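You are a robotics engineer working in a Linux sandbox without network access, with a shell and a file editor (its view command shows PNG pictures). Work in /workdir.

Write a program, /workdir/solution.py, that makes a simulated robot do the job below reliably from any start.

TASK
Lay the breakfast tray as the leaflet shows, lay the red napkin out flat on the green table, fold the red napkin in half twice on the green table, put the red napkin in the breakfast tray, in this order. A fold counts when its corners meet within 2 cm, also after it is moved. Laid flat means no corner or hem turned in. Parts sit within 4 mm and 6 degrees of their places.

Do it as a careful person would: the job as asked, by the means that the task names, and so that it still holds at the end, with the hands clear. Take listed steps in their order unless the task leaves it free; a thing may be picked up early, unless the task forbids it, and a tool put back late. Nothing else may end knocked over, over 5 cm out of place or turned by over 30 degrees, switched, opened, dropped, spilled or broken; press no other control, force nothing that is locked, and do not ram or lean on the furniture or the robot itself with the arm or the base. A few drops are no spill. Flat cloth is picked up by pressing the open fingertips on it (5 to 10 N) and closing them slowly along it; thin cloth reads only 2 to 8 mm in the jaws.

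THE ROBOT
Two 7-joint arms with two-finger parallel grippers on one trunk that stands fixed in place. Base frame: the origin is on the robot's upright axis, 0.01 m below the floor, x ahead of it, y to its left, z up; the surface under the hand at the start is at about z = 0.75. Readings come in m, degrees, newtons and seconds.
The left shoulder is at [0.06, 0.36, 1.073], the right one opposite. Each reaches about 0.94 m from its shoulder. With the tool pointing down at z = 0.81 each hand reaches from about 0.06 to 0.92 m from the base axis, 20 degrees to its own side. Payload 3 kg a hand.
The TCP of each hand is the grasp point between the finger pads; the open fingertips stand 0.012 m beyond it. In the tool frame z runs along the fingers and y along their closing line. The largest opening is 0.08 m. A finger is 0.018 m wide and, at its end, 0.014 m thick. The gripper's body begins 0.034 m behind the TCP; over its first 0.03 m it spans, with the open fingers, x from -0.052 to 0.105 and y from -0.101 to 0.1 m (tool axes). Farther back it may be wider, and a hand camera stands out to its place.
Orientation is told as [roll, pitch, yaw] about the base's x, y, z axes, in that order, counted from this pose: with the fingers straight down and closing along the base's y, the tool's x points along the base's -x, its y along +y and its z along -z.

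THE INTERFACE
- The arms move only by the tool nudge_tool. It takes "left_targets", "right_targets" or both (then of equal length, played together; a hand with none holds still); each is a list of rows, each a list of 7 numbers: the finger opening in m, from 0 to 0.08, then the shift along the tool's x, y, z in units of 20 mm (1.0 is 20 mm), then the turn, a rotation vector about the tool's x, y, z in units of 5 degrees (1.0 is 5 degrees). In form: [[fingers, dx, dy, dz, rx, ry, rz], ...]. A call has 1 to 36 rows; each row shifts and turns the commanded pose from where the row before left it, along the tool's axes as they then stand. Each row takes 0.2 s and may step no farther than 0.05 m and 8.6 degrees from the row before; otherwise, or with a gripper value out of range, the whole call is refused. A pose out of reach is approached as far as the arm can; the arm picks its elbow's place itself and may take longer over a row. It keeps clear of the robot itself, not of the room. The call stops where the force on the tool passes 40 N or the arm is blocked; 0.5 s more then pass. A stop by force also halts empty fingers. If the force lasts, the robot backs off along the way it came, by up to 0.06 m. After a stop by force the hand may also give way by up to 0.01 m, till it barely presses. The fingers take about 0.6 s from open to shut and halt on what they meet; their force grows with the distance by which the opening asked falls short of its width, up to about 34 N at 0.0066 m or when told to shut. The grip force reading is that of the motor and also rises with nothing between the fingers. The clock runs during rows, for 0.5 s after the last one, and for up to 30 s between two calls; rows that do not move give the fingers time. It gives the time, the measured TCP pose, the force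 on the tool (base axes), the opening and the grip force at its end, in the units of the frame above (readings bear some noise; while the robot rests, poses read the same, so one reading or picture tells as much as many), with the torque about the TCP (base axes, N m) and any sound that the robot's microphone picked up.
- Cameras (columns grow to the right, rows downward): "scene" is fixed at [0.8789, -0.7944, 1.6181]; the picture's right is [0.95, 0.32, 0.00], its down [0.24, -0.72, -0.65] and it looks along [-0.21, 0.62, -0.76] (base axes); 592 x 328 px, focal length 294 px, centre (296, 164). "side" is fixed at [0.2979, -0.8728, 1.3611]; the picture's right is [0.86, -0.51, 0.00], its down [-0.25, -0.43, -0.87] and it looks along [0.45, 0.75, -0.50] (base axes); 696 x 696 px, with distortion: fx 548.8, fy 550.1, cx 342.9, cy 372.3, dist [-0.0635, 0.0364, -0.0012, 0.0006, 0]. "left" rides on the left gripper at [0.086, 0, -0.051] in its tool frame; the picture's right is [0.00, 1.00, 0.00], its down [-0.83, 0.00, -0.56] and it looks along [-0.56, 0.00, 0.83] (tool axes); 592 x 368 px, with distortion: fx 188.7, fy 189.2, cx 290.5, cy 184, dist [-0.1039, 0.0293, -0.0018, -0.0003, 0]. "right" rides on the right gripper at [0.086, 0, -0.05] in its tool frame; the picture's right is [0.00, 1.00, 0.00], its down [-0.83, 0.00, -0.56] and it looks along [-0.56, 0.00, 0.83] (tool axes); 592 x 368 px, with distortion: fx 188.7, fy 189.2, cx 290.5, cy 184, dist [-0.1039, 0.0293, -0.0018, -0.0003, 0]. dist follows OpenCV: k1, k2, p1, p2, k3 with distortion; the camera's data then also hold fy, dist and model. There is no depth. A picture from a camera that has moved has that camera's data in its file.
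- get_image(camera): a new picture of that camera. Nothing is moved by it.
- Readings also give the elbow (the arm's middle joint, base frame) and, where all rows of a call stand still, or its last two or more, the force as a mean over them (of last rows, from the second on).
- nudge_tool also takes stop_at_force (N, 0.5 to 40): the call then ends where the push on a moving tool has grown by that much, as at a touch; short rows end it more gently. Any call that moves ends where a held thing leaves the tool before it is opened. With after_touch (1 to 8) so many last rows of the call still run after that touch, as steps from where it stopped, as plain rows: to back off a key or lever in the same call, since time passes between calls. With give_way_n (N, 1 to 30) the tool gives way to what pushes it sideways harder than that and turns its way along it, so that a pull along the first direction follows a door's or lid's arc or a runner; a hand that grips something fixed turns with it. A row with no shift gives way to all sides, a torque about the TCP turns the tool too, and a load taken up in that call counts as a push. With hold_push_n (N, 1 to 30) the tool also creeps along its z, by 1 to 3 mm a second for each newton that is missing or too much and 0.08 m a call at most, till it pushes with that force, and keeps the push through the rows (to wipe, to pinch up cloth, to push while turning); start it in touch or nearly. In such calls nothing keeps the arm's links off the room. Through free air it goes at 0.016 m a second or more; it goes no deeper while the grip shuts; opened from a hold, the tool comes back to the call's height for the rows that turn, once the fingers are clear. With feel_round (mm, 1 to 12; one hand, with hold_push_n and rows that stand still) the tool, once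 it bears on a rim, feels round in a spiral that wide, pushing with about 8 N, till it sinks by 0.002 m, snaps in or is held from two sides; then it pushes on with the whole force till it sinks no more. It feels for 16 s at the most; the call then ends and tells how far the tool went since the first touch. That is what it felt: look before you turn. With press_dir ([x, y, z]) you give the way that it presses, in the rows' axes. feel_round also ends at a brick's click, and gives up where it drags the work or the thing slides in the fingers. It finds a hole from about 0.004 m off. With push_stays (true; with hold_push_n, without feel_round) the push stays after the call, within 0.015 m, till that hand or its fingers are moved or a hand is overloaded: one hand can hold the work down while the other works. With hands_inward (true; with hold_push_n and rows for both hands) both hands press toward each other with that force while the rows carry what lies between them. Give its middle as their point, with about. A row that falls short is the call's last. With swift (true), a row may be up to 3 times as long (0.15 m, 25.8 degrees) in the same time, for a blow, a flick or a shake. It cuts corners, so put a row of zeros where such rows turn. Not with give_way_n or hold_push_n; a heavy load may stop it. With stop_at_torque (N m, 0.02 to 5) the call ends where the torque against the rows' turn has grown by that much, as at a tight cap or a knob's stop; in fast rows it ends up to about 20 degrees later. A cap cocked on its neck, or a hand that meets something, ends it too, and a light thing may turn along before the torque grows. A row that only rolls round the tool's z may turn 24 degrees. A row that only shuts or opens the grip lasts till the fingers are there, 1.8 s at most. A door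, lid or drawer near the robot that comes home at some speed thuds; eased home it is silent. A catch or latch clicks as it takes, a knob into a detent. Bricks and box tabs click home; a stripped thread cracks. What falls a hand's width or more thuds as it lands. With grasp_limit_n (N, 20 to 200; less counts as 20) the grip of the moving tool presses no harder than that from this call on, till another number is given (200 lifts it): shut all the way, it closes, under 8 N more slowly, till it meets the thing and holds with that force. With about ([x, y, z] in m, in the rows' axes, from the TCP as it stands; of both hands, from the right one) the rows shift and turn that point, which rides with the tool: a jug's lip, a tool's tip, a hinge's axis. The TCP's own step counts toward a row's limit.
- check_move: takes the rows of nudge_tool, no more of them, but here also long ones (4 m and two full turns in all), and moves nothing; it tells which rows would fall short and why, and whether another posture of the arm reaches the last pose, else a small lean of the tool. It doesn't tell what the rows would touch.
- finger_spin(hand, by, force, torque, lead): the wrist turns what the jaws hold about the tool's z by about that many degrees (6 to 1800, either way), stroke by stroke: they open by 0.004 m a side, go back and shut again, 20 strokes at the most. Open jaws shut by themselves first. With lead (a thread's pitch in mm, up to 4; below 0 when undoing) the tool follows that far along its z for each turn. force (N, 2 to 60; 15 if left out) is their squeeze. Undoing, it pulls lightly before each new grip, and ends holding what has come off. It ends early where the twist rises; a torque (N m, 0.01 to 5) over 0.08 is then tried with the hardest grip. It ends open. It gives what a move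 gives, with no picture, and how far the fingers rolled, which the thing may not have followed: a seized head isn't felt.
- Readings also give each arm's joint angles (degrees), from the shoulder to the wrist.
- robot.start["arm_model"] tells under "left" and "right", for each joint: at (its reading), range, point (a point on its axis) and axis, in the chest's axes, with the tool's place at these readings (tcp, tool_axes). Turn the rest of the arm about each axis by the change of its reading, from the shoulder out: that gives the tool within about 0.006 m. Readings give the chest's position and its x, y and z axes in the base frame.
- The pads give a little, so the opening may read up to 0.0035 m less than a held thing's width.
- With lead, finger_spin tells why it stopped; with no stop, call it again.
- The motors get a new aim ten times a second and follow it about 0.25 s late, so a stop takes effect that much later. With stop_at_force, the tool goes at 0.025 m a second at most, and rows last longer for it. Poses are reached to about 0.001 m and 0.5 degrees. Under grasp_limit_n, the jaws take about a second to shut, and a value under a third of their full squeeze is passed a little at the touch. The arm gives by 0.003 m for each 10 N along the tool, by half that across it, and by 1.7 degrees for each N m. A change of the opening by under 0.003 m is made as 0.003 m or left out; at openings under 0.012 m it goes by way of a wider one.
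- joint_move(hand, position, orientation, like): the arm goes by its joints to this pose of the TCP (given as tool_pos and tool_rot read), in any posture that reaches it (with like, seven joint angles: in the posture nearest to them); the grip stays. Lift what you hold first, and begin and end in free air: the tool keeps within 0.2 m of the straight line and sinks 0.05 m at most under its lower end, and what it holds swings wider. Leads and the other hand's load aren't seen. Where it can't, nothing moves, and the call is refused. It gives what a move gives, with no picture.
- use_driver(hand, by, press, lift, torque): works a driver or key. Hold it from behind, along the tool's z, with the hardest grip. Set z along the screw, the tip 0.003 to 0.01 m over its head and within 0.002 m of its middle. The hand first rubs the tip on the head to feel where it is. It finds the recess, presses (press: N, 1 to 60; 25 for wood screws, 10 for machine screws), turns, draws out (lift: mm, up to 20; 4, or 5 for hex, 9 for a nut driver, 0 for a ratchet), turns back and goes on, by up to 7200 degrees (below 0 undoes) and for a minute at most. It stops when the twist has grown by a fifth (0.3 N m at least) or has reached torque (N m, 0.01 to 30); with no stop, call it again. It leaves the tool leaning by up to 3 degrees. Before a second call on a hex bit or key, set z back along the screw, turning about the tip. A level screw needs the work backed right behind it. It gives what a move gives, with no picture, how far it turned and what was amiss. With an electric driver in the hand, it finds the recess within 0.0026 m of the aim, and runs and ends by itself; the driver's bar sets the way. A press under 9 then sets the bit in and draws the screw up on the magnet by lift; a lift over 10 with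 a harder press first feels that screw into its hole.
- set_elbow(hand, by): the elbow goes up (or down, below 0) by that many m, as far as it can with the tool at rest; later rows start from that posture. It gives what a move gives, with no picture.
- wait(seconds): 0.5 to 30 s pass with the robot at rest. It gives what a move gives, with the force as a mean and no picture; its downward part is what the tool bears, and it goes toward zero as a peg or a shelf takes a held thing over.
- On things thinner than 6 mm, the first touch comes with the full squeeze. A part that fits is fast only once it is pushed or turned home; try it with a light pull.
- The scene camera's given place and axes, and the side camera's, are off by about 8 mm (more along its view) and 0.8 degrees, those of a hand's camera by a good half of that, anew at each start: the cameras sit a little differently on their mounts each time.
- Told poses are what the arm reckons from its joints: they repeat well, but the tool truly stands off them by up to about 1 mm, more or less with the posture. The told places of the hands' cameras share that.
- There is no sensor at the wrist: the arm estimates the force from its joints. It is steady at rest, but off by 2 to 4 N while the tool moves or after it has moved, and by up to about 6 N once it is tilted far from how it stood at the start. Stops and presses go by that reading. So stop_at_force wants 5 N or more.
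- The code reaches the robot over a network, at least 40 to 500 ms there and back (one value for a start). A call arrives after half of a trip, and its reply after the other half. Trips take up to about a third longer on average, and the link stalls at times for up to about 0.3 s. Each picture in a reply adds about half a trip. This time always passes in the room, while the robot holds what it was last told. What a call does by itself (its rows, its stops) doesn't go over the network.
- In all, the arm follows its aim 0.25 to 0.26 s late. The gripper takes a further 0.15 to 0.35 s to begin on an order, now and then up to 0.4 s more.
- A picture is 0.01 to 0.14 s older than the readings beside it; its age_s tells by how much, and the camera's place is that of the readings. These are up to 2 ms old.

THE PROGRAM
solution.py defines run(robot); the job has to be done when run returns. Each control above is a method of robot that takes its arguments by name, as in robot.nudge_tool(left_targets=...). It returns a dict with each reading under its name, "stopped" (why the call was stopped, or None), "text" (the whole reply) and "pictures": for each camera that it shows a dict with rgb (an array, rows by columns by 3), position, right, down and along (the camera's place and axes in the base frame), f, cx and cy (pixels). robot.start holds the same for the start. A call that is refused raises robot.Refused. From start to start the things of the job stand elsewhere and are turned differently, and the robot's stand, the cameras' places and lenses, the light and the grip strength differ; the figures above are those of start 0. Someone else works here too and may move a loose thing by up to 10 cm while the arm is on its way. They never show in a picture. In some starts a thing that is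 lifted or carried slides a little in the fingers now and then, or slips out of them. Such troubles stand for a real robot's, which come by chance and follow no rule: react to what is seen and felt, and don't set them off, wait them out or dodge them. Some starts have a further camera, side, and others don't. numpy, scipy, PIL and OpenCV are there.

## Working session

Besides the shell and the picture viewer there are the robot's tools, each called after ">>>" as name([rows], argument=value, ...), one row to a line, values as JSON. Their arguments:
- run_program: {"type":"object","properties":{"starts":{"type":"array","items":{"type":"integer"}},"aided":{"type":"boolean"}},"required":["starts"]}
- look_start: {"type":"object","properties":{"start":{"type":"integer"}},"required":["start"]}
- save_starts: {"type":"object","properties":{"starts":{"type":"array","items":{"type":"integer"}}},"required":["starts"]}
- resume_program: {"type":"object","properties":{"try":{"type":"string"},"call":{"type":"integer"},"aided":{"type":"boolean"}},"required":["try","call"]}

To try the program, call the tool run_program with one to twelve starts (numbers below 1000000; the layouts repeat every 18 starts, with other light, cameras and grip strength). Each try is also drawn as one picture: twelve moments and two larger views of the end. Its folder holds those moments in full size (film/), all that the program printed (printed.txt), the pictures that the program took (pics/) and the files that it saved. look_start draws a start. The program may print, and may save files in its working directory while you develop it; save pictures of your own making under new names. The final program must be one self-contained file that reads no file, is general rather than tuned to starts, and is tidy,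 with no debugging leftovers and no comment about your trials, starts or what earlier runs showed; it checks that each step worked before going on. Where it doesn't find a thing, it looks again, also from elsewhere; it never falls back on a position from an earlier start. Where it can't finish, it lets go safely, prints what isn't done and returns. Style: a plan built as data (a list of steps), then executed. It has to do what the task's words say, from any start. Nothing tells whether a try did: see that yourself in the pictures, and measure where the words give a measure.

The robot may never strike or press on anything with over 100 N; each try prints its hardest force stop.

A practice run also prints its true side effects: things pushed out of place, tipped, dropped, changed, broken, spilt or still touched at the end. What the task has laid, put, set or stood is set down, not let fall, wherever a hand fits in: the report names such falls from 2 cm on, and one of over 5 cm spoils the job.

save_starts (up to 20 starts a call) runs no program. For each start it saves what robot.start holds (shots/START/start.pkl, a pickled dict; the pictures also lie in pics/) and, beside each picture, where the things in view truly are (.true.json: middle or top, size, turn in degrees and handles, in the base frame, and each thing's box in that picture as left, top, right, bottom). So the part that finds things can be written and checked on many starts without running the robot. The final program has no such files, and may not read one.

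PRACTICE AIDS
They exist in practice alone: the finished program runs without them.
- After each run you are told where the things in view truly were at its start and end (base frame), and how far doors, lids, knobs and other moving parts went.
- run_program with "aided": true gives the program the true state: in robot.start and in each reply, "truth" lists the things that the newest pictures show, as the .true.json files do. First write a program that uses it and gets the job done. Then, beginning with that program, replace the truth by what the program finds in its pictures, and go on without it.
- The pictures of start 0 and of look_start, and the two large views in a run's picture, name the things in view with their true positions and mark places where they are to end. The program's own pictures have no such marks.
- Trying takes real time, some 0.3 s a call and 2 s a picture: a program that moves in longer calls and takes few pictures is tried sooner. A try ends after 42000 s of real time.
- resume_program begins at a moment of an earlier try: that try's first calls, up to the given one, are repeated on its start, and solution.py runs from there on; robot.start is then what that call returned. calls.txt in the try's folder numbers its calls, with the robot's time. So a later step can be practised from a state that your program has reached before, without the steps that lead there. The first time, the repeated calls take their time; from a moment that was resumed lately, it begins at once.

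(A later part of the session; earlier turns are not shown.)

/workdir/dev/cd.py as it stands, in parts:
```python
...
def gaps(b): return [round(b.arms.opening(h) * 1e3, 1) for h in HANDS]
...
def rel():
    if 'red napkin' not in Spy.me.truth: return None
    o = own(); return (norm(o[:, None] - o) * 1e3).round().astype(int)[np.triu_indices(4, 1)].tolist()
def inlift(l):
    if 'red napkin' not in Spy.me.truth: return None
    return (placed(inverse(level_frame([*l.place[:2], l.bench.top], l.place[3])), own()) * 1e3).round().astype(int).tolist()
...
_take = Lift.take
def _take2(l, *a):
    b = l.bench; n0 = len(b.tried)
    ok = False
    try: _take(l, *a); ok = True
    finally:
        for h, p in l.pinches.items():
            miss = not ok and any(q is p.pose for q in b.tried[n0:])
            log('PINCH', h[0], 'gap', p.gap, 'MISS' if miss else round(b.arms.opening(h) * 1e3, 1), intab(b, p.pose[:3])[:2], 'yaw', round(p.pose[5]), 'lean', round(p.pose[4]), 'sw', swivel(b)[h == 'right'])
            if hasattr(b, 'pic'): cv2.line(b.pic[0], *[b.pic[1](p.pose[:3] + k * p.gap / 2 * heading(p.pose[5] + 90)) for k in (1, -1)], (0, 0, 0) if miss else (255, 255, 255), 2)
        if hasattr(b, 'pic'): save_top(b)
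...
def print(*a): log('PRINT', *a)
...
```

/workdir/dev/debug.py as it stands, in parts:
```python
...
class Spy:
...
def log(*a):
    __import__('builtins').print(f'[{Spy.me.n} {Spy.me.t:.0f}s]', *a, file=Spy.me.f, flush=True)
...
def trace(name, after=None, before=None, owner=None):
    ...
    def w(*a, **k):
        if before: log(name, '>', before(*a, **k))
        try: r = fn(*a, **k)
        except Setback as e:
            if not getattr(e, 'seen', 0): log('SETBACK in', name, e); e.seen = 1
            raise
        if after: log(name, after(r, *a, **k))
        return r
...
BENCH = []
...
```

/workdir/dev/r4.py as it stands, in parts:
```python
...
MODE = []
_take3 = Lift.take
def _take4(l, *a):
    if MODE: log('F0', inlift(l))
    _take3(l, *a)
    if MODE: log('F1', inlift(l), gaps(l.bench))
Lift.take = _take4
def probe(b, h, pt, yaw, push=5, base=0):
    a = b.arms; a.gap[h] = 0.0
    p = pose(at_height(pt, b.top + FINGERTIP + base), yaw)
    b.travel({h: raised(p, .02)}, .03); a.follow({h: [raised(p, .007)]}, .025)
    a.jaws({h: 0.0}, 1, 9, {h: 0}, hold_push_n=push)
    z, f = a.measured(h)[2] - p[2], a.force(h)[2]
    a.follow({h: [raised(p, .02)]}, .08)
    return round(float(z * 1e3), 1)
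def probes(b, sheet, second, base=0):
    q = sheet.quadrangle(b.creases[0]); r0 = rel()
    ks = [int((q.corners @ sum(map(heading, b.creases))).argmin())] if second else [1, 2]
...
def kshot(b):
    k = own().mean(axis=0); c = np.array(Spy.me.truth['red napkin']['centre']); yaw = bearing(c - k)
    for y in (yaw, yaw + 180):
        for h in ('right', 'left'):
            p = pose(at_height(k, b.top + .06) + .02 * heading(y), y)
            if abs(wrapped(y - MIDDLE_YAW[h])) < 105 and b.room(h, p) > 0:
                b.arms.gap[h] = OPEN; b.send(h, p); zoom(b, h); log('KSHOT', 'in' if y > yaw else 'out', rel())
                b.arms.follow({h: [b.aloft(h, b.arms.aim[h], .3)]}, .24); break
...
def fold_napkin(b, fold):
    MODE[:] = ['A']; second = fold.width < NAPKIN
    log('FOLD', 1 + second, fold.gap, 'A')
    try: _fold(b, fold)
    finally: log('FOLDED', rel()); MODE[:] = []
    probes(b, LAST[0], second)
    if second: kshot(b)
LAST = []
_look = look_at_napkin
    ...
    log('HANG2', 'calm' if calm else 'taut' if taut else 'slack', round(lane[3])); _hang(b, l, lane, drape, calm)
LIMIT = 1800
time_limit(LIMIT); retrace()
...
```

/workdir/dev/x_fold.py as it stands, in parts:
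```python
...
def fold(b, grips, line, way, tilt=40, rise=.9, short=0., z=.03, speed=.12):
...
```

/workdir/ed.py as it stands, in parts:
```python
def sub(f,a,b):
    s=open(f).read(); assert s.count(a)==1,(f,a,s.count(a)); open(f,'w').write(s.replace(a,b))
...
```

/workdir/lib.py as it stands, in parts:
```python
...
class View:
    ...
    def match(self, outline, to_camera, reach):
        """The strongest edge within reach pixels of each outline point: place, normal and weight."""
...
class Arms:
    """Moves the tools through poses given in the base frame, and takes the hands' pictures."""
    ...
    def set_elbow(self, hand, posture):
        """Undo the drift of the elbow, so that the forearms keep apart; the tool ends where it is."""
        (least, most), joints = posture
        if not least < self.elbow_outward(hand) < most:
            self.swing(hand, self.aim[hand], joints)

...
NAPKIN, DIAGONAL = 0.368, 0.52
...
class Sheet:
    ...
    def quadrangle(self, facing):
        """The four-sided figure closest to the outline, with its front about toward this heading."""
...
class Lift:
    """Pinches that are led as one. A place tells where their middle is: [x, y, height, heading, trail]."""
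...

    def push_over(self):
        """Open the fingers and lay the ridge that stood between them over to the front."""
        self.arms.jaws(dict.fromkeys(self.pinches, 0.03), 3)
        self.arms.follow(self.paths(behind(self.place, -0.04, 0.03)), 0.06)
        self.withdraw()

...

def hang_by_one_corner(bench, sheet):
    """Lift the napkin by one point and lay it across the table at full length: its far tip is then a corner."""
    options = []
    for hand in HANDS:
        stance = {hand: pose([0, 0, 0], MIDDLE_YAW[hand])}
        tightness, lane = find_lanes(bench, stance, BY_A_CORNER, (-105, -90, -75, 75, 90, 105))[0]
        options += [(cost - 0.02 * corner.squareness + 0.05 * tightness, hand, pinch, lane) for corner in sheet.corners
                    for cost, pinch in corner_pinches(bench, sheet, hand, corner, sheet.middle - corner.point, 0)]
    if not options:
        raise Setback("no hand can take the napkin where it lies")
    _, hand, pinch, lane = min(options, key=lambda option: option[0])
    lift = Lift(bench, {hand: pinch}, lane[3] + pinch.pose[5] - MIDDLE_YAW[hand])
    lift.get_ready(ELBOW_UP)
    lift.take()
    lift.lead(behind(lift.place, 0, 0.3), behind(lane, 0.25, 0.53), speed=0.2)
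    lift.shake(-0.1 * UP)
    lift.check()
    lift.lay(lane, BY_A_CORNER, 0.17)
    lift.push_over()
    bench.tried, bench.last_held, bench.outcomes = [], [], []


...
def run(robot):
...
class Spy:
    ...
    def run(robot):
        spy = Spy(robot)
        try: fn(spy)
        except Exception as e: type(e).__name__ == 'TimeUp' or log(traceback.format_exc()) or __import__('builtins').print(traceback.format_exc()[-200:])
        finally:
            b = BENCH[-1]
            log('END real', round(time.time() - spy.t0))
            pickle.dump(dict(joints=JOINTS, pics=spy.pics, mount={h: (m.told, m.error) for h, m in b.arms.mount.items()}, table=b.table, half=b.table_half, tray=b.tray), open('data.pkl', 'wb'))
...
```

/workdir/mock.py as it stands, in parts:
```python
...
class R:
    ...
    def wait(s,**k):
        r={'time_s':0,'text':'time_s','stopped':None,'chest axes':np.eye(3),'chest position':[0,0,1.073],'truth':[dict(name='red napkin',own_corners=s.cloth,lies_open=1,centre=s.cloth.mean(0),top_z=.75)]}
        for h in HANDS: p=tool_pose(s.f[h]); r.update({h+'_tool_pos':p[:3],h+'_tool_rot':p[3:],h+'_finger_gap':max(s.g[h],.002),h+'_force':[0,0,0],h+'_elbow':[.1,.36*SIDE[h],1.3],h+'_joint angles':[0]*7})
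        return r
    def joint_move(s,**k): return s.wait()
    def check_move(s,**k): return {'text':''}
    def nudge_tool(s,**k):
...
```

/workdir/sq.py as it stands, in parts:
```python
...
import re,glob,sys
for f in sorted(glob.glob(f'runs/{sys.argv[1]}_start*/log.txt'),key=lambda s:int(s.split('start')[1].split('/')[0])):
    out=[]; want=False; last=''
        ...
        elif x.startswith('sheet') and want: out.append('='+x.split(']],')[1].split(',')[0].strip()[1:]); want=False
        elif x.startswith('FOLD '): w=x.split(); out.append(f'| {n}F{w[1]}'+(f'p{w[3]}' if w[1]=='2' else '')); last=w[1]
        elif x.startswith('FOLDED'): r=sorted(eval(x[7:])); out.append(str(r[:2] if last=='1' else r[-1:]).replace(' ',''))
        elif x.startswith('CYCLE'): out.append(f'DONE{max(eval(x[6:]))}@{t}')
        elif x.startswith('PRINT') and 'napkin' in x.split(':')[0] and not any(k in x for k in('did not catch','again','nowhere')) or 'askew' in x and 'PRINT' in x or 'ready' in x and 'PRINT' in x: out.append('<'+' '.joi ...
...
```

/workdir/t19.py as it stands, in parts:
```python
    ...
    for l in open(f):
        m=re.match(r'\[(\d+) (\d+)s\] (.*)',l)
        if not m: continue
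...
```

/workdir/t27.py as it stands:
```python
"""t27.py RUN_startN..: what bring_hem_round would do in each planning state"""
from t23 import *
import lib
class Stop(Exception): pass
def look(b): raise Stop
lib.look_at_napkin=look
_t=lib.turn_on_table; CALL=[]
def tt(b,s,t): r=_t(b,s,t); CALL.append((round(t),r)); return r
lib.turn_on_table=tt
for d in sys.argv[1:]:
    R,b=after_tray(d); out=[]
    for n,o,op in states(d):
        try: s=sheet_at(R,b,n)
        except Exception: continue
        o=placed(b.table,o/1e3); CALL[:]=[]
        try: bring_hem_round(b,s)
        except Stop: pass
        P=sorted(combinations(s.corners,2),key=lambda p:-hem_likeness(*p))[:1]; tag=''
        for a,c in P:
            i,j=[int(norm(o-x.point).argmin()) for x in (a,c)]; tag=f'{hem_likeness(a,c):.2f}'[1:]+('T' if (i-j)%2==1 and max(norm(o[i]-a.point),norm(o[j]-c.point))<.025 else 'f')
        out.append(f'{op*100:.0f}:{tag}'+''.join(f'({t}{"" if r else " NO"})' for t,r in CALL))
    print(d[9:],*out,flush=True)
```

```bash
cd /workdir && cat > /tmp/e.py <<'EOF'
from ed import *
R='dev/r4.py'
sub(R,'def _take4(l, *a):','def _take4(l, *a, **k):'); sub(R,'    _take3(l, *a)\n    if MODE: log(\'F1\', inlift(l), gaps(l.bench))','    _take3(l, *a, **k)')
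sub(R,'Lift.take = _take4','''Lift.take = _take4
_close = Lift.close
def _close2(l, push):
    _close(l, push)
    if MODE: log('F1', inlift(l), gaps(l.bench))
Lift.close = _close2
_jaws = Arms.jaws
def _jaws2(a, *x, **k):
    if k.get('grasp_limit_n') == 200: log('STALL', gaps(BENCH[-1]))
    _jaws(a, *x, **k)
Arms.jaws = _jaws2''')
sub('dev/cd.py','def _take2(l, *a):','def _take2(l, *a, **k):'); sub('dev/cd.py','_take(l, *a); ok','_take(l, *a, **k); ok')
sub(R,'''    probes(b, LAST[0], second)
    if second: kshot(b)
''','''_check = check_fold
def check_fold(b, fold):
    second = fold.width < NAPKIN; ok = False
    try: _check(b, fold); ok = True
    finally:
        q = LAST[0].quadrangle(b.creases[0]); log('CHECK', 1 + second, ok, (q.sides * 1e3).round().astype(int), round(q.stray * 1e3), (q.bluntness * 1e3).round().astype(int), rel())
    if second: probes(b, LAST[0], second); kshot(b)
trace('turn_on_table', lambda r, b, s, t: ('TWIST', r, round(t)))
''')
sub(R,'LIMIT = 1800','LIMIT = 2200')
sub('sq.py',"        elif x.startswith('CYCLE')","        elif 'TWIST' in x: out.append('@' if 'True' in x else '@no')\n        elif x.startswith('STALL'): out.append('stall')\n        elif x.startswith('CYCLE')")
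sub('sq.py',"+(f'p{w[3]}' if w[1]=='2' else '')","")
sub('mock.py','    def check_move','    def set_elbow(s,**k): return s.wait()\n    def check_move')
sub('mock.py','max(s.g[h],.002)','max(s.g[h],.003)')
EOF
python3 /tmp/e.py; ./build.sh dev/debug.py dev/cd.py dev/r4.py && OMP_NUM_THREADS=1 python3 mock.py | tail -20; rm -f dev/STOP
```

```text
[160 0s] PRINT put the napkin in the tray: again
[332 0s] PRINT lay the napkin out flat: the napkin does not lie flat
[335 0s] PRINT not done: lay the napkin out flat
[335 0s] PRINT not done: fold the napkin in half
[335 0s] PRINT not done: straighten the folded napkin
[335 0s] PRINT not done: fold the napkin in half again
[335 0s] PRINT not done: put the napkin in the tray
[335 0s] END real 25
```

>>> run_program(starts=[54,55,57,61,64,66,68,69,70,71], aided=true)

```text
start 54: the program ran to its end; ended at 2247 s after 1100 calls; force stops 0; side effects: none; picture: runs/092_start54/film.png
truly, at the start (base frame, m): blue juice glass middle [0.636, 0.372, 0.788], turned 84.0 degrees; white egg cup middle [0.741, 0.224, 0.773], turned 115.0 degrees; small honey jar middle [0.476, 0.151, 0.77], turned 161.0 degrees; salt shaker middle [0.774, 0.345, 0.779], turned -172.0 degrees; white egg middle [0.527, 0.315, 0.767], turned -96.0 degrees; red napkin middle [0.654, 0.116, 0.768], its own corners [[0.615, 0.212, 0.747], [0.565, 0.089, 0.751], [0.684, -0.049, 0.747], [0.732, 0.235, 0.804]], 33% lying open; green table top [0.765, 0.029, 0.747], turned -89.0 degrees; breakfast tray top [0.586, -0.299, 0.753], turned -89.0 degrees; egg rest middle [0.509, 0.435, 0.754], turned -89.0 degrees; breakfast tray middle [0.62, -0.299, 0.756], turned -89.0 degrees; breakfast tray leaflet middle [0.965, -0.214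, 0.879], turned -88.0 degrees
truly, at the end (base frame, m): blue juice glass middle [0.732, -0.22, 0.794], turned 78.0 degrees; white egg cup middle [0.735, -0.278, 0.779], turned 33.0 degrees; small honey jar middle [0.739, -0.335, 0.776], turned -151.0 degrees; salt shaker middle [0.742, -0.387, 0.785], turned -125.0 degrees; white egg middle [0.735, -0.278, 0.817], turned 153.0 degrees; red napkin middle [0.57, 0.06, 0.749], its own corners [[0.708, 0.275, 0.758], [0.383, 0.183, 0.703], [0.444, -0.075, 0.753], [0.779, -0.087, 0.747]], 86% lying open; green table top [0.765, 0.029, 0.747], turned -89.0 degrees; breakfast tray top [0.582, -0.308, 0.753], turned -87.0 degrees; breakfast tray middle [0.616, -0.306, 0.756], turned -87.0 degrees; egg rest middle [0.509, 0.435, 0.754], turned -89.0 degrees; breakfast tray leaflet middle [0.965, -0.214, 0.879], turned -88.0 degrees

start 55: the program ran to its end; ended at 2258 s after 1058 calls; force stops 0; side effects: none; picture: runs/092_start55/film.png
truly, at the start (base frame, m): blue juice glass middle [0.432, -0.012, 0.784], turned -88.0 degrees; white egg cup middle [0.528, 0.131, 0.769], turned -163.0 degrees; small honey jar middle [0.364, 0.11, 0.766], turned -6.0 degrees; salt shaker middle [0.704, 0.238, 0.775], turned -78.0 degrees; white egg middle [0.684, 0.071, 0.763], turned 84.0 degrees; red napkin middle [0.61, -0.161, 0.764], its own corners [[0.535, -0.102, 0.745], [0.519, -0.187, 0.748], [0.594, -0.206, 0.768], [0.702, -0.129, 0.744]], 27% lying open; green table top [0.661, -0.168, 0.743], turned -78.0 degrees; breakfast tray top [0.546, -0.524, 0.749], turned -78.0 degrees; breakfast tray middle [0.579, -0.517, 0.752], turned -78.0 degrees; egg rest middle [0.333, 0.183,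 0.75], turned -78.0 degrees; breakfast tray leaflet middle [0.883, -0.365, 0.876], turned -80.0 degrees
truly, at the end (base frame, m): blue juice glass middle [0.67, -0.424, 0.79], turned -84.0 degrees; white egg cup middle [0.686, -0.48, 0.775], turned 111.0 degrees; small honey jar middle [0.7, -0.536, 0.772], turned 58.0 degrees; salt shaker middle [0.714, -0.586, 0.781], turned -4.0 degrees; white egg middle [0.686, -0.48, 0.814], turned 165.0 degrees; red napkin middle [0.541, -0.54, 0.753], its own corners [[0.427, -0.486, 0.751], [0.442, -0.477, 0.759], [0.433, -0.483, 0.757], [0.431, -0.486, 0.75]], 25% lying open; green table top [0.661, -0.168, 0.743], turned -78.0 degrees; breakfast tray top [0.542, -0.541, 0.749], turned -75.0 degrees; breakfast tray middle [0.574, -0.532, 0.752], turned -75.0 degrees; breakfast tray leaflet middle [0.883, -0.365, 0.876], turned -80.0 degrees; egg rest middle [0.333, 0.183, 0.75], turned -79.0 degrees

start 57: the program ran to its end; ended at 2223 s after 1102 calls; force stops 0; side effects: none; picture: runs/092_start57/film.png
truly, at the start (base frame, m): blue juice glass middle [0.822, 0.163, 0.784], turned -35.0 degrees; white egg cup middle [0.513, 0.113, 0.769], turned -177.0 degrees; small honey jar middle [0.625, 0.07, 0.766], turned 128.0 degrees; salt shaker middle [0.408, 0.079, 0.775], turned 156.0 degrees; white egg middle [0.696, 0.129, 0.763], turned -167.0 degrees; red napkin middle [0.656, -0.207, 0.765], its own corners [[0.631, -0.09, 0.763], [0.567, -0.216, 0.746], [0.634, -0.255, 0.767], [0.748, -0.198, 0.743]], 26% lying open; green table top [0.705, -0.159, 0.743], turned -87.0 degrees; breakfast tray top [0.537, -0.492, 0.749], turned -87.0 degrees; egg rest middle [0.435, 0.239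, 0.75], turned -87.0 degrees; breakfast tray middle [0.571, -0.49, 0.752], turned -87.0 degrees
truly, at the end (base frame, m): blue juice glass middle [0.687, -0.406, 0.79], turned -35.0 degrees; white egg cup middle [0.691, -0.464, 0.775], turned 63.0 degrees; small honey jar middle [0.692, -0.522, 0.772], turned 174.0 degrees; salt shaker middle [0.696, -0.574, 0.781], turned -160.0 degrees; white egg middle [0.691, -0.464, 0.813], turned 153.0 degrees; red napkin middle [0.597, -0.015, 0.744], its own corners [[0.792, -0.154, 0.766], [0.731, 0.15, 0.765], [0.387, 0.139, 0.746], [0.46, -0.212, 0.76]], 96% lying open; green table top [0.705, -0.159, 0.743], turned -87.0 degrees; breakfast tray top [0.537, -0.492, 0.749], turned -87.0 degrees; egg rest middle [0.435, 0.239, 0.75], turned -87.0 degrees

start 61: the program ran to its end; ended at 2228 s after 1036 calls; force stops 0; side effects: none; picture: runs/092_start61/film.png
truly, at the start (base frame, m): blue juice glass middle [0.682, 0.247, 0.784], turned -34.0 degrees; white egg cup middle [0.599, 0.129, 0.769], turned 44.0 degrees; small honey jar middle [0.743, 0.007, 0.766], turned -94.0 degrees; salt shaker middle [0.455, 0.145, 0.775], turned -88.0 degrees; white egg middle [0.517, 0.248, 0.763], turned 46.0 degrees; red napkin middle [0.606, -0.141, 0.763], its own corners [[0.62, -0.041, 0.75], [0.515, -0.115, 0.748], [0.532, -0.257, 0.743], [0.705, -0.144, 0.743]], 31% lying open; breakfast tray top [0.488, -0.461, 0.749], turned -88.0 degrees; egg rest middle [0.391, 0.27, 0.75], turned -88.0 degrees; breakfast tray middle [0.522, -0.46, 0.752], turned -88.0 degrees; breakfast tray leaflet middle [0.874, -0.34, 0.875], turned -84.0 degrees
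truly, at the end (base frame, m): blue juice glass middle [0.638, -0.375, 0.79], turned -35.0 degrees; white egg cup middle [0.642, -0.434, 0.775], turned -61.0 degrees; small honey jar middle [0.643, -0.49, 0.772], turned -49.0 degrees; salt shaker middle [0.645, -0.543, 0.781], turned -43.0 degrees; white egg middle [0.642, -0.434, 0.813], turned -148.0 degrees; red napkin middle [0.564, 0.03, 0.747], its own corners [[0.443, 0.108, 0.743], [0.717, 0.216, 0.751], [0.75, -0.147, 0.743], [0.422, -0.114, 0.743]], 78% lying open; green table top [0.658, -0.129, 0.743], turned -88.0 degrees; breakfast tray top [0.488, -0.461, 0.749], turned -88.0 degrees; egg rest middle [0.391, 0.27, 0.75], turned -88.0 degrees; breakfast tray leaflet middle [0.874, -0.34, 0.875], turned -84.0 degrees

start 64: the program ran to its end; ended at 2210 s after 1052 calls; force stops 0; side effects: none; picture: runs/092_start64/film.png
truly, at the start (base frame, m): blue juice glass middle [0.904, 0.229, 0.776], turned -46.0 degrees; white egg cup middle [0.717, 0.255, 0.761], turned 55.0 degrees; small honey jar middle [0.636, 0.083, 0.758], turned -172.0 degrees; salt shaker middle [0.619, 0.241, 0.767], turned -148.0 degrees; white egg middle [0.886, 0.074, 0.755], turned 80.0 degrees; red napkin middle [0.723, -0.086, 0.757], its own corners [[0.654, -0.022, 0.735], [0.639, -0.139, 0.738], [0.712, -0.187, 0.747], [0.806, -0.004, 0.735]], 27% lying open; green table top [0.814, -0.098, 0.735], turned -91.0 degrees; breakfast tray top [0.622, -0.418, 0.741], turned -91.0 degrees; egg rest middle [0.574, 0.318, 0.742], turned -91.0 degrees; breakfast tray middle [0.656, -0.419, 0.744], turned -91.0 degrees
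truly, at the end (base frame, m): blue juice glass middle [0.778, -0.342, 0.782], turned -62.0 degrees; white egg cup middle [0.777, -0.403, 0.767], turned -64.0 degrees; small honey jar middle [0.775, -0.456, 0.764], turned -127.0 degrees; salt shaker middle [0.773, -0.509, 0.773], turned -103.0 degrees; white egg middle [0.777, -0.403, 0.805], turned 149.0 degrees; red napkin middle [0.668, 0.023, 0.736], its own corners [[0.466, -0.144, 0.737], [0.501, 0.225, 0.735], [0.871, 0.193, 0.736], [0.822, -0.161, 0.735]], 100% lying open; green table top [0.814, -0.098, 0.735], turned -91.0 degrees; breakfast tray top [0.622, -0.418, 0.741], turned -91.0 degrees; egg rest middle [0.574, 0.318, 0.742], turned -91.0 degrees; breakfast tray middle [0.656, -0.418, 0.744], turned -91.0 degrees

start 66: the program ran to its end; ended at 2234 s after 1084 calls; force stops 0; side effects: none; picture: runs/092_start66/film.png
truly, at the start (base frame, m): blue juice glass middle [0.415, 0.173, 0.777], turned 135.0 degrees; white egg cup middle [0.519, 0.329, 0.762], turned 177.0 degrees; small honey jar middle [0.582, 0.159, 0.759], turned 178.0 degrees; salt shaker middle [0.357, 0.264, 0.768], turned 96.0 degrees; white egg middle [0.713, 0.264, 0.756], turned -61.0 degrees; red napkin middle [0.472, 0.002, 0.757], its own corners [[0.479, 0.105, 0.747], [0.388, 0.028, 0.74], [0.431, -0.035, 0.774], [0.567, 0.044, 0.743]], 24% lying open; green table top [0.615, -0.044, 0.736], turned -86.0 degrees; breakfast tray top [0.452, -0.38, 0.742], turned -86.0 degrees; breakfast tray leaflet middle [0.82, -0.263, 0.869], turned -85.0 degrees; breakfast tray middle [0.486, -0.378, 0.745], turned -86.0 degrees; egg rest middle [0.338, 0.349, 0.743], turned -86.0 degrees
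truly, at the end (base frame, m): blue juice glass middle [0.6, -0.292, 0.783], turned 135.0 degrees; white egg cup middle [0.605, -0.35, 0.768], turned 58.0 degrees; small honey jar middle [0.607, -0.408, 0.765], turned -137.0 degrees; salt shaker middle [0.611, -0.46, 0.774], turned 141.0 degrees; white egg middle [0.605, -0.35, 0.807], turned 153.0 degrees; red napkin middle [0.542, 0.041, 0.738], its own corners [[0.642, 0.225, 0.745], [0.637, 0.22, 0.743], [0.343, -0.004, 0.737], [0.347, -0.008, 0.738]], 51% lying open; green table top [0.615, -0.044, 0.736], turned -86.0 degrees; breakfast tray top [0.452, -0.38, 0.742], turned -86.0 degrees; breakfast tray leaflet middle [0.82, -0.266, 0.869], turned -85.0 degrees; egg rest middle [0.338, 0.349, 0.743], turned -86.0 degrees; breakfast tray middle [0.485, -0.378, 0.745], turned -86.0 degrees

start 68: the program ran to its end; ended at 2210 s after 1101 calls; force stops 0; side effects: none; picture: runs/092_start68/film.png
truly, at the start (base frame, m): blue juice glass middle [0.846, 0.377, 0.782], turned 19.0 degrees; white egg cup middle [0.713, 0.344, 0.767], turned 113.0 degrees; small honey jar middle [0.514, 0.157, 0.764], turned 167.0 degrees; salt shaker middle [0.605, 0.303, 0.773], turned -51.0 degrees; white egg middle [0.73, 0.142, 0.761], turned -180.0 degrees; red napkin middle [0.695, -0.086, 0.762], its own corners [[0.651, 0.014, 0.742], [0.606, -0.091, 0.746], [0.661, -0.127, 0.779], [0.796, -0.088, 0.742]], 29% lying open; green table top [0.777, -0.071, 0.741], turned -88.0 degrees; breakfast tray top [0.603, -0.402, 0.747], turned -88.0 degrees; egg rest middle [0.514, 0.331, 0.748], turned -88.0 degrees; breakfast tray middle [0.637, -0.401, 0.75], turned -88.0 degrees
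truly, at the end (base frame, m): blue juice glass middle [0.747, -0.32, 0.788], turned 22.0 degrees; white egg cup middle [0.751, -0.38, 0.773], turned 10.0 degrees; small honey jar middle [0.756, -0.436, 0.77], turned -145.0 degrees; salt shaker middle [0.76, -0.488, 0.779], turned -4.0 degrees; white egg middle [0.751, -0.38, 0.812], turned 140.0 degrees; red napkin middle [0.623, -0.002, 0.745], its own corners [[0.444, 0.132, 0.742], [0.775, 0.16, 0.762], [0.798, -0.191, 0.754], [0.535, -0.119, 0.75]], 84% lying open; green table top [0.777, -0.071, 0.741], turned -88.0 degrees; breakfast tray top [0.599, -0.412, 0.747], turned -85.0 degrees; egg rest middle [0.514, 0.331, 0.748], turned -88.0 degrees; breakfast tray middle [0.632, -0.409, 0.75], turned -85.0 degrees; breakfast tray leaflet middle [1.016, -0.245, 0.874], turned -89.0 degrees

start 69: the program ran to its end; ended at 2206 s after 1086 calls; force stops 0; side effects: none; picture: runs/092_start69/film.png
truly, at the start (base frame, m): blue juice glass middle [0.49, 0.337, 0.789], turned -174.0 degrees; white egg cup middle [0.555, 0.174, 0.774], turned -148.0 degrees; small honey jar middle [0.376, 0.054, 0.771], turned -19.0 degrees; salt shaker middle [0.727, 0.175, 0.78], turned 178.0 degrees; white egg middle [0.378, 0.264, 0.784], turned -64.0 degrees; red napkin middle [0.498, -0.021, 0.77], its own corners [[0.467, 0.069, 0.749], [0.398, -0.027, 0.755], [0.472, -0.067, 0.773], [0.604, 0.018, 0.749]], 26% lying open; green table top [0.615, -0.088, 0.748], turned -96.0 degrees; breakfast tray top [0.401, -0.394, 0.754], turned -96.0 degrees; breakfast tray leaflet middle [0.826, -0.344, 0.881], turned -95.0 degrees; breakfast tray middle [0.435, -0.397, 0.757], turned -96.0 degrees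; egg rest middle [0.378, 0.264, 0.755], turned -64.0 degrees
truly, at the end (base frame, m): blue juice glass middle [0.562, -0.332, 0.795], turned -174.0 degrees; white egg cup middle [0.557, -0.39, 0.78], turned 92.0 degrees; small honey jar middle [0.55, -0.446, 0.777], turned 56.0 degrees; salt shaker middle [0.546, -0.498, 0.786], turned -122.0 degrees; white egg middle [0.557, -0.39, 0.818], turned -16.0 degrees; red napkin middle [0.579, 0.048, 0.75], its own corners [[0.663, -0.137, 0.749], [0.66, 0.237, 0.757], [0.668, 0.226, 0.754], [0.654, -0.139, 0.755]], 50% lying open; green table top [0.615, -0.088, 0.748], turned -96.0 degrees; breakfast tray top [0.4, -0.394, 0.754], turned -96.0 degrees; egg rest middle [0.368, 0.268, 0.755], turned -58.0 degrees

start 70: the program ran to its end; ended at 2247 s after 1003 calls; force stops 0; side effects: none; picture: runs/092_start70/film.png
truly, at the start (base frame, m): blue juice glass middle [0.547, -0.073, 0.771], turned -153.0 degrees; white egg cup middle [0.672, 0.115, 0.756], turned 38.0 degrees; small honey jar middle [0.32, 0.161, 0.753], turned -108.0 degrees; salt shaker middle [0.397, -0.092, 0.762], turned 39.0 degrees; white egg middle [0.46, 0.041, 0.75], turned 99.0 degrees; red napkin middle [0.55, -0.278, 0.75], its own corners [[0.537, -0.172, 0.731], [0.448, -0.267, 0.738], [0.504, -0.334, 0.76], [0.629, -0.262, 0.731]], 26% lying open; green table top [0.607, -0.263, 0.73], turned -95.0 degrees; breakfast tray top [0.396, -0.571, 0.736], turned -95.0 degrees; breakfast tray middle [0.43, -0.574, 0.739], turned -95.0 degrees; egg rest middle [0.393, 0.167, 0.737], turned -95.0 degrees
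truly, at the end (base frame, m): blue juice glass middle [0.557, -0.505, 0.777], turned -158.0 degrees; white egg cup middle [0.552, -0.564, 0.762], turned -81.0 degrees; small honey jar middle [0.547, -0.621, 0.759], turned -63.0 degrees; salt shaker middle [0.542, -0.672, 0.768], turned 79.0 degrees; white egg middle [0.552, -0.564, 0.8], turned 145.0 degrees; red napkin middle [0.518, -0.297, 0.747], its own corners [[0.571, -0.201, 0.733], [0.548, -0.238, 0.731], [0.543, -0.286, 0.73], [0.567, -0.303, 0.731]], 16% lying open; green table top [0.607, -0.263, 0.73], turned -95.0 degrees; breakfast tray top [0.396, -0.571, 0.736], turned -95.0 degrees; egg rest middle [0.393, 0.167, 0.737], turned -95.0 degrees; breakfast tray leaflet middle [0.79, -0.514, 0.863], turned -89.0 degrees; breakfast tray middle [0.43, -0.574, 0.739], turned -95.0 degrees

start 71: the program ran to its end; ended at 2215 s after 1004 calls; force stops 0; side effects: none; picture: runs/092_start71/film.png
truly, at the start (base frame, m): blue juice glass middle [0.72, 0.231, 0.789], turned -173.0 degrees; white egg cup middle [0.794, 0.383, 0.774], turned -89.0 degrees; small honey jar middle [0.659, 0.448, 0.771], turned 91.0 degrees; salt shaker middle [0.518, 0.419, 0.78], turned 147.0 degrees; white egg middle [0.399, 0.325, 0.768], turned 119.0 degrees; red napkin middle [0.627, 0.045, 0.768], its own corners [[0.566, 0.141, 0.749], [0.538, 0.019, 0.755], [0.616, -0.046, 0.796], [0.687, 0.071, 0.749]], 29% lying open; green table top [0.757, 0.069, 0.748], turned -81.0 degrees; breakfast tray top [0.623, -0.28, 0.754], turned -81.0 degrees; breakfast tray middle [0.657, -0.275, 0.757], turned -81.0 degrees; egg rest middle [0.448, 0.437, 0.755], turned -81.0 degrees; breakfast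 tray leaflet middle [0.981, -0.11, 0.881], turned -84.0 degrees
truly, at the end (base frame, m): blue juice glass middle [0.766, -0.178, 0.795], turned 171.0 degrees; white egg cup middle [0.774, -0.238, 0.78], turned -142.0 degrees; small honey jar middle [0.78, -0.293, 0.777], turned 149.0 degrees; salt shaker middle [0.789, -0.345, 0.786], turned -138.0 degrees; white egg middle [0.774, -0.238, 0.818], turned 159.0 degrees; red napkin middle [0.599, 0.121, 0.75], its own corners [[0.444, 0.335, 0.752], [0.394, -0.02, 0.765], [0.755, -0.094, 0.749], [0.809, 0.27, 0.753]], 98% lying open; green table top [0.757, 0.069, 0.748], turned -81.0 degrees; breakfast tray top [0.623, -0.281, 0.754], turned -82.0 degrees; egg rest middle [0.448, 0.437, 0.755], turned -81.0 degrees; breakfast tray middle [0.657, -0.276, 0.757], turned -82.0 degrees; breakfast tray leaflet middle [0.981, -0.11, 0.881], turned -84.0 degrees
```

```bash
cd /workdir && python3 sq.py 092; grep -l Traceback runs/092_*/log.txt
```

```text
54: stall one=.32 270S^=.35 299Sv xl 320Sv=.76 346S^ xl @ 380S^=.82 406Sv=.73 433S^=.8 459Sv xl xr 480Sv stall=.79 one=.37 525S^=.46 @ 568S^=.47 @ 610Sv=.47 @ 653S^ stall=.72 @ 693C^=.89 713S^ <lie flat>=.9 762C^ xr 783Sv=.86 | 831F1 [8,12]=.51 | 857F2 [39]=.26 DONE13@1891 one=.44 970S^=.34 998S^=.33 1026S^ xl 1047S^=.39 1076Sv=.86
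55: one=.43 272S^=.89 298Cv=.98 343T^=.59 372S^=.75 398Sv=.77 424S^=.81 @ 463C^ xr @ 518C^=.96 | 569F1 [2,11]=.52 | 595F2 [34]=.27 <is askew> one=.28 650S^=.52 676Sv=.74 702S^=.86 729Cv=.9 @ 762C^ xr 783C^=.9 847Cv=.97 892Tv=.79 918C^=.91 | 948F1 [2,18]=.51 | 973F2 [32]=.25 DONE19@2255
57: one=.25 222S^ stall=.48 254Tv=.99 280C^=.98 | 310F1 [4,17]=.52 | 335F2 [30]=.27 <is askew> one=.21 one=.29 413S^=.27 442S^=.36 472Sv=.62 498S^=.46 527Sv xl 548Sv=.84 574C^=.98 | 604F1 [5,5]=.52 | 629F2 xl [375] | 651F2 stall xr [377] | 674F2 [33]=.27 <is askew> one=.29 728S^=.49 754S^=.51 783C^=.51 804S^=.76 831Cv=.84 @ @ 875S^=.96 | 910F1 [1,6]=.52 | 935F2 xl [371] | 957F2 xl [373] | 978F2 [33]=.28 <is askew> one=.2 one=.46 1052Sv=.81 1078S^=.96
61: one=.24 stall one=.32 228Sv=.42 259Sv=.36 290S^ stall xr 313S^=.51 @ 352Sv=.94 | 389F1 [14,42]=.51 | 414F2 [27]=.27 <is askew> one=.24 stall one=.35 491Sv=.46 521Sv=.56 547S^=.8 @ 585T^=.94 | 630F1 [2,26]=.52 | 656F2 [57]=.25 DONE14@1541 one=.26 776Sv=.34 806S^=.77 @ 844C^=.92 @ 876S^ xl 898S^ xl 919S^ stall=.75 @ 960Sv=.76 @ 999S^=.79 @
64: stall one=.25 one=.3 292S^=.46 322Sv=.6 @ 360C^=.95 394Sv=.97 445C^=.96 | 475F1 [8,18]=.51 | 500F2 stall xr [360] | 524F2 534T^ [518] <this fold>=.96 | 578F1 [5,5]=.51 | 603F2 stall [20]=.27 <is askew> one=.22 one=.24 one=.27 699S^=.58 728Tv=.85 | 796F1 [13,33]=.51 | 821F2 [35]=.27 <is askew> one=.42 875S^=.45 904Sv=.63 @ 942S^ stall=.49 973Sv=.73 @ 1012C^=.98
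66: one=.32 241Sv stall=.9 315T^=.91 385Tv=.97 | 431F1 [7,11]=.52 | 456F2 [33]=.27 <is askew> xl one=.29 531S^=.51 558Sv=.73 584S^ xl 606Sv=.54 633S^=.98 684Cv=.86 @ 728Sv=.93 | 784F1 [2,6]=.52 | 810F2 stall xl [377] | 833F2 stall [35]=.27 <is askew> one=.31 890S^ stall=.63 918Tv xr 939Tv stall=.92 1010C^=.94 | 1062F1 [6,7]=.51
68: one=.32 290S^=.59 319Sv xl 340S^=.5 367Sv xr 388Sv=.86 @ 426T^=.94 477Tv=.97 515Cv=.88 546S^ stall xr 603Tv=.79 629C^=.99 | 647F1 [7,15]=.51 | 674F2 [31]=.25 <is askew> one=.29 729S^=.47 @ @ 781S^=.71 @ 821C^=.95 841Tv=.86 @ 891T^=.96 | 938F1 [2,9]=.51 | 963F2 [12]=.25 DONE14@2081 one=.45 1077Sv=.84
69: one=.25 239S^=.3 268Sv=.52 @ 312S^=.85 338Sv=.96 | 407F1 [24,50]=.53 <is askew> @ 456C^=.96 476Cv=.94 496S^ xl 517Tv xr @ 551S^=.96 578C^=.8 599Cv=.96 @ 672Cv=.98 @ 738Cv=.96 801Cv=.97 832T^=.86 860Cv <lie flat>=.92 889C^=.78 910Cv=.95 | 939F1 [5,7]=.51 | 964F2 stall xl [366] | 988F2 stall xl [371] | 1012F2 stall xr [375] | 1035F2 stall xr [376] | 1068F2 @ [376]
70: one=.36 209Sv xl 231S^=.4 260S^=.44 289S^=.41 318Sv=.73 344S^=.75 370Cv=.81 390S^=.64 415Sv <lie flat>=.77 one=.36 468S^ stall=.42 499Sv=.82 @ 538C^=.88 559C^=.89 612Cv=.89 | 653F1 [2,7]=.51 | 678F2 stall xl [373] | 702F2 stall xr [370] | 726F2 stall xr [375] | 749F2 stall xr [374] | 773F2 stall xr [372] | 797F2 stall xr [373] | 820F2 @ 841C^ [512] <this fold>=.95 | 899F1 [5,6]=.52 | 924F2 stall xl [367] | 949F2 [35]=.27 <is askew> one=.16
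71: one=.34 328S^ stall=.54 @ 372S^=.93 | 420F1 [5,8]=.52 | 445F2 [13]=.26 <is askew> one=.28 501S^=.38 530C^=.39 553S^ xr 574S^=.41 603Sv xr 624Sv=.65 650S^=.44 676Sv=.46 @ 718S^ stall=.46 one=.37 763S^=.32 792S^=.59 @ 833S^ <lie flat>=.73 @ 879C^=.94 @ 910C^=.96 @ @ 953Sv xr
```

```bash
cd /workdir; cat > f2.py <<'EOF'
"""f2.py RUN: second folds, corners as (along lane, across) sorted by own number"""
import re,glob,sys,numpy as np
for f in sorted(glob.glob(f'runs/{sys.argv[1]}_start*/log.txt')):
    on=False; s=f.split('start')[1].split('/')[0]
    for l in open(f):
        m=re.match(r'\[(\d+) (\d+)s\] (.*)',l)
        if not m: continue
        n,t,x=m.groups()
        if x.startswith('FOLD 2'): on=True; D={'n':n,'st':''}
        elif x.startswith(('FOLD 1','HANG2','hang_by_one')): on=False
        if not on: continue
        A=lambda:np.array(eval(re.search(r'\[\[.*\]\]',x).group(0)))
        if x.startswith('F0'): D['0']=A()
        elif x.startswith('STALL'): D['st']=x[6:]
        elif x.startswith('F1'): D['1']=A(); D['g']=x.split(']] ')[1]
        elif x.startswith('lay '): D['lay']=A(); D['run']=re.search(r"(-?\d+), 'run(\d+)",x).groups()
        elif x.startswith('push_over'): D['po']=A()
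        elif x.startswith('CHECK 2'):
            o=np.argsort(-D['0'][:,0]); d=(abs(D['0'][:,0])-abs(D['1'][:,0]))[o]
            print(s,D['n'],D['st'],D['g'],'x0',D['0'][o,0],'in',d,'lay',*D['run'],D['po'][o,0],'y',D['po'][o,1],'z',D['po'][o,2],x[8:9],x[x.index('['):x.rindex('[')],max(eval(x[x.rindex('['):])))
EOF
python3 f2.py 092 | sed 's/  */ /g; s/\[ /[/g'
```

```text
54 857 [3.2, 4.2] x0 [187 182 -186 -187] in [39 35 41 39] lay 1 130 [-119 -139 -146 -152] y [-72 -89 -98 -90] z [0 0 6 1] T [191 191 191 187] 2 [7 11 3 6] 39
55 595 [3.4, 3.1] x0 [189 182 -188 -189] in [34 38 40 35] lay 11 130 [-157 -131 -137 -160] y [-79 -91 -97 -74] z [2 6 7 2] F [178 183 218 181] 10 [5 13 17 11] 34
55 973 [3.1, 4.5] x0 [188 181 -180 -182] in [38 38 45 47] lay 11 130 [-143 -120 -147 -144] y [-97 -75 -80 -94] z [2 2 12 9] T [191 181 177 183] 5 [16 8 9 6] 32
57 335 [3.1, 3.1] x0 [188 185 -177 -190] in [29 37 34 30] lay 3 130 [-161 -135 -133 -158] y [-80 -94 -89 -84] z [1 1 3 2] F [187 186 210 186] 7 [8 6 11 10] 30
57 674 [2.8, 3.1] x0 [189 182 -174 -188] in [24 22 28 26] lay 3 130 [-160 -151 -137 -165] y [-72 -74 -94 -78] z [2 1 1 3] F [192 203 193 181] 9 [9 6 14 2] 33
57 978 [3.1, 3.1] x0 [184 170 -181 -189] in [28 27 33 31] lay 3 130 [-143 -129 -144 -161] y [-57 -87 -89 -77] z [1 1 1 3] F [188 186 210 186] 3 [7 6 12 10] 33
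61 414 [2.6, 3.0] x0 [198 182 -173 -186] in [32 26 27 23] lay 182 80 [-144 -158 -141 -162] y [70 75 89 74] z [0 1 5 1] F [201 193 179 186] 7 [16 11 13 6] 27
61 656 [3.0, 3.3] x0 [184 175 -186 -188] in [44 44 39 40] lay 2 130 [-143 -101 -148 -147] y [-89 -56 -88 -86] z [2 0 4 2] T [183 184 187 182] 4 [12 3 5 11] 57
64 603 [12.8, 3.4] [3.0, 3.4] x0 [181 181 -187 -189] in [40 40 41 40] lay 178 130 [-139 -130 -147 -148] y [89 94 105 103] z [-1 -1 0 -1] F [183 200 192 186] 12 [4 2 16 3] 20
64 821 [3.0, 3.4] x0 [189 166 -181 -191] in [40 38 37 31] lay 178 130 [-134 -142 -139 -164] y [98 87 88 79] z [-1 3 9 2] F [207 188 189 188] 12 [8 17 6 10] 35
66 456 [3.0, 3.0] x0 [186 186 -181 -190] in [29 37 36 30] lay 3 130 [-163 -135 -134 -157] y [78 94 91 84] z [1 1 8 2] F [210 186 188 186] 6 [16 13 6 6] 33
66 833 [12.9, 3.0] [3.3, 3.0] x0 [186 185 -180 -192] in [26 27 34 30] lay 3 130 [-150 -159 -136 -164] y [78 70 96 80] z [1 1 1 6] F [195 200 191 182] 8 [5 12 9 9] 35
68 674 [3.4, 5.3] x0 [184 178 -184 -187] in [34 34 42 46] lay 1 130 [-145 -132 -139 -121] y [-81 -96 -85 -99] z [7 1 23 17] F [166 189 191 175] 3 [2 7 11 14] 31
68 963 [3.9, 3.6] x0 [188 186 -185 -186] in [37 37 40 42] lay 1 130 [-141 -136 -145 -141] y [-94 -92 -86 -98] z [4 2 9 8] T [191 185 190 183] 2 [7 9 6 7] 12
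70 949 [3.1, 3.1] x0 [181 170 -182 -186] in [26 27 31 26] lay 175 130 [-164 -133 -143 -162] y [74 90 86 80] z [1 1 4 8] F [204 179 189 185] 5 [11 9 8 8] 35
71 445 [2.7, 4.2] x0 [189 183 -184 -188] in [38 38 38 40] lay 8 130 [-145 -133 -146 -143] y [-91 -91 -91 -93] z [0 0 1 2] F [187 189 195 175] 9 [16 6 5 8] 13
```

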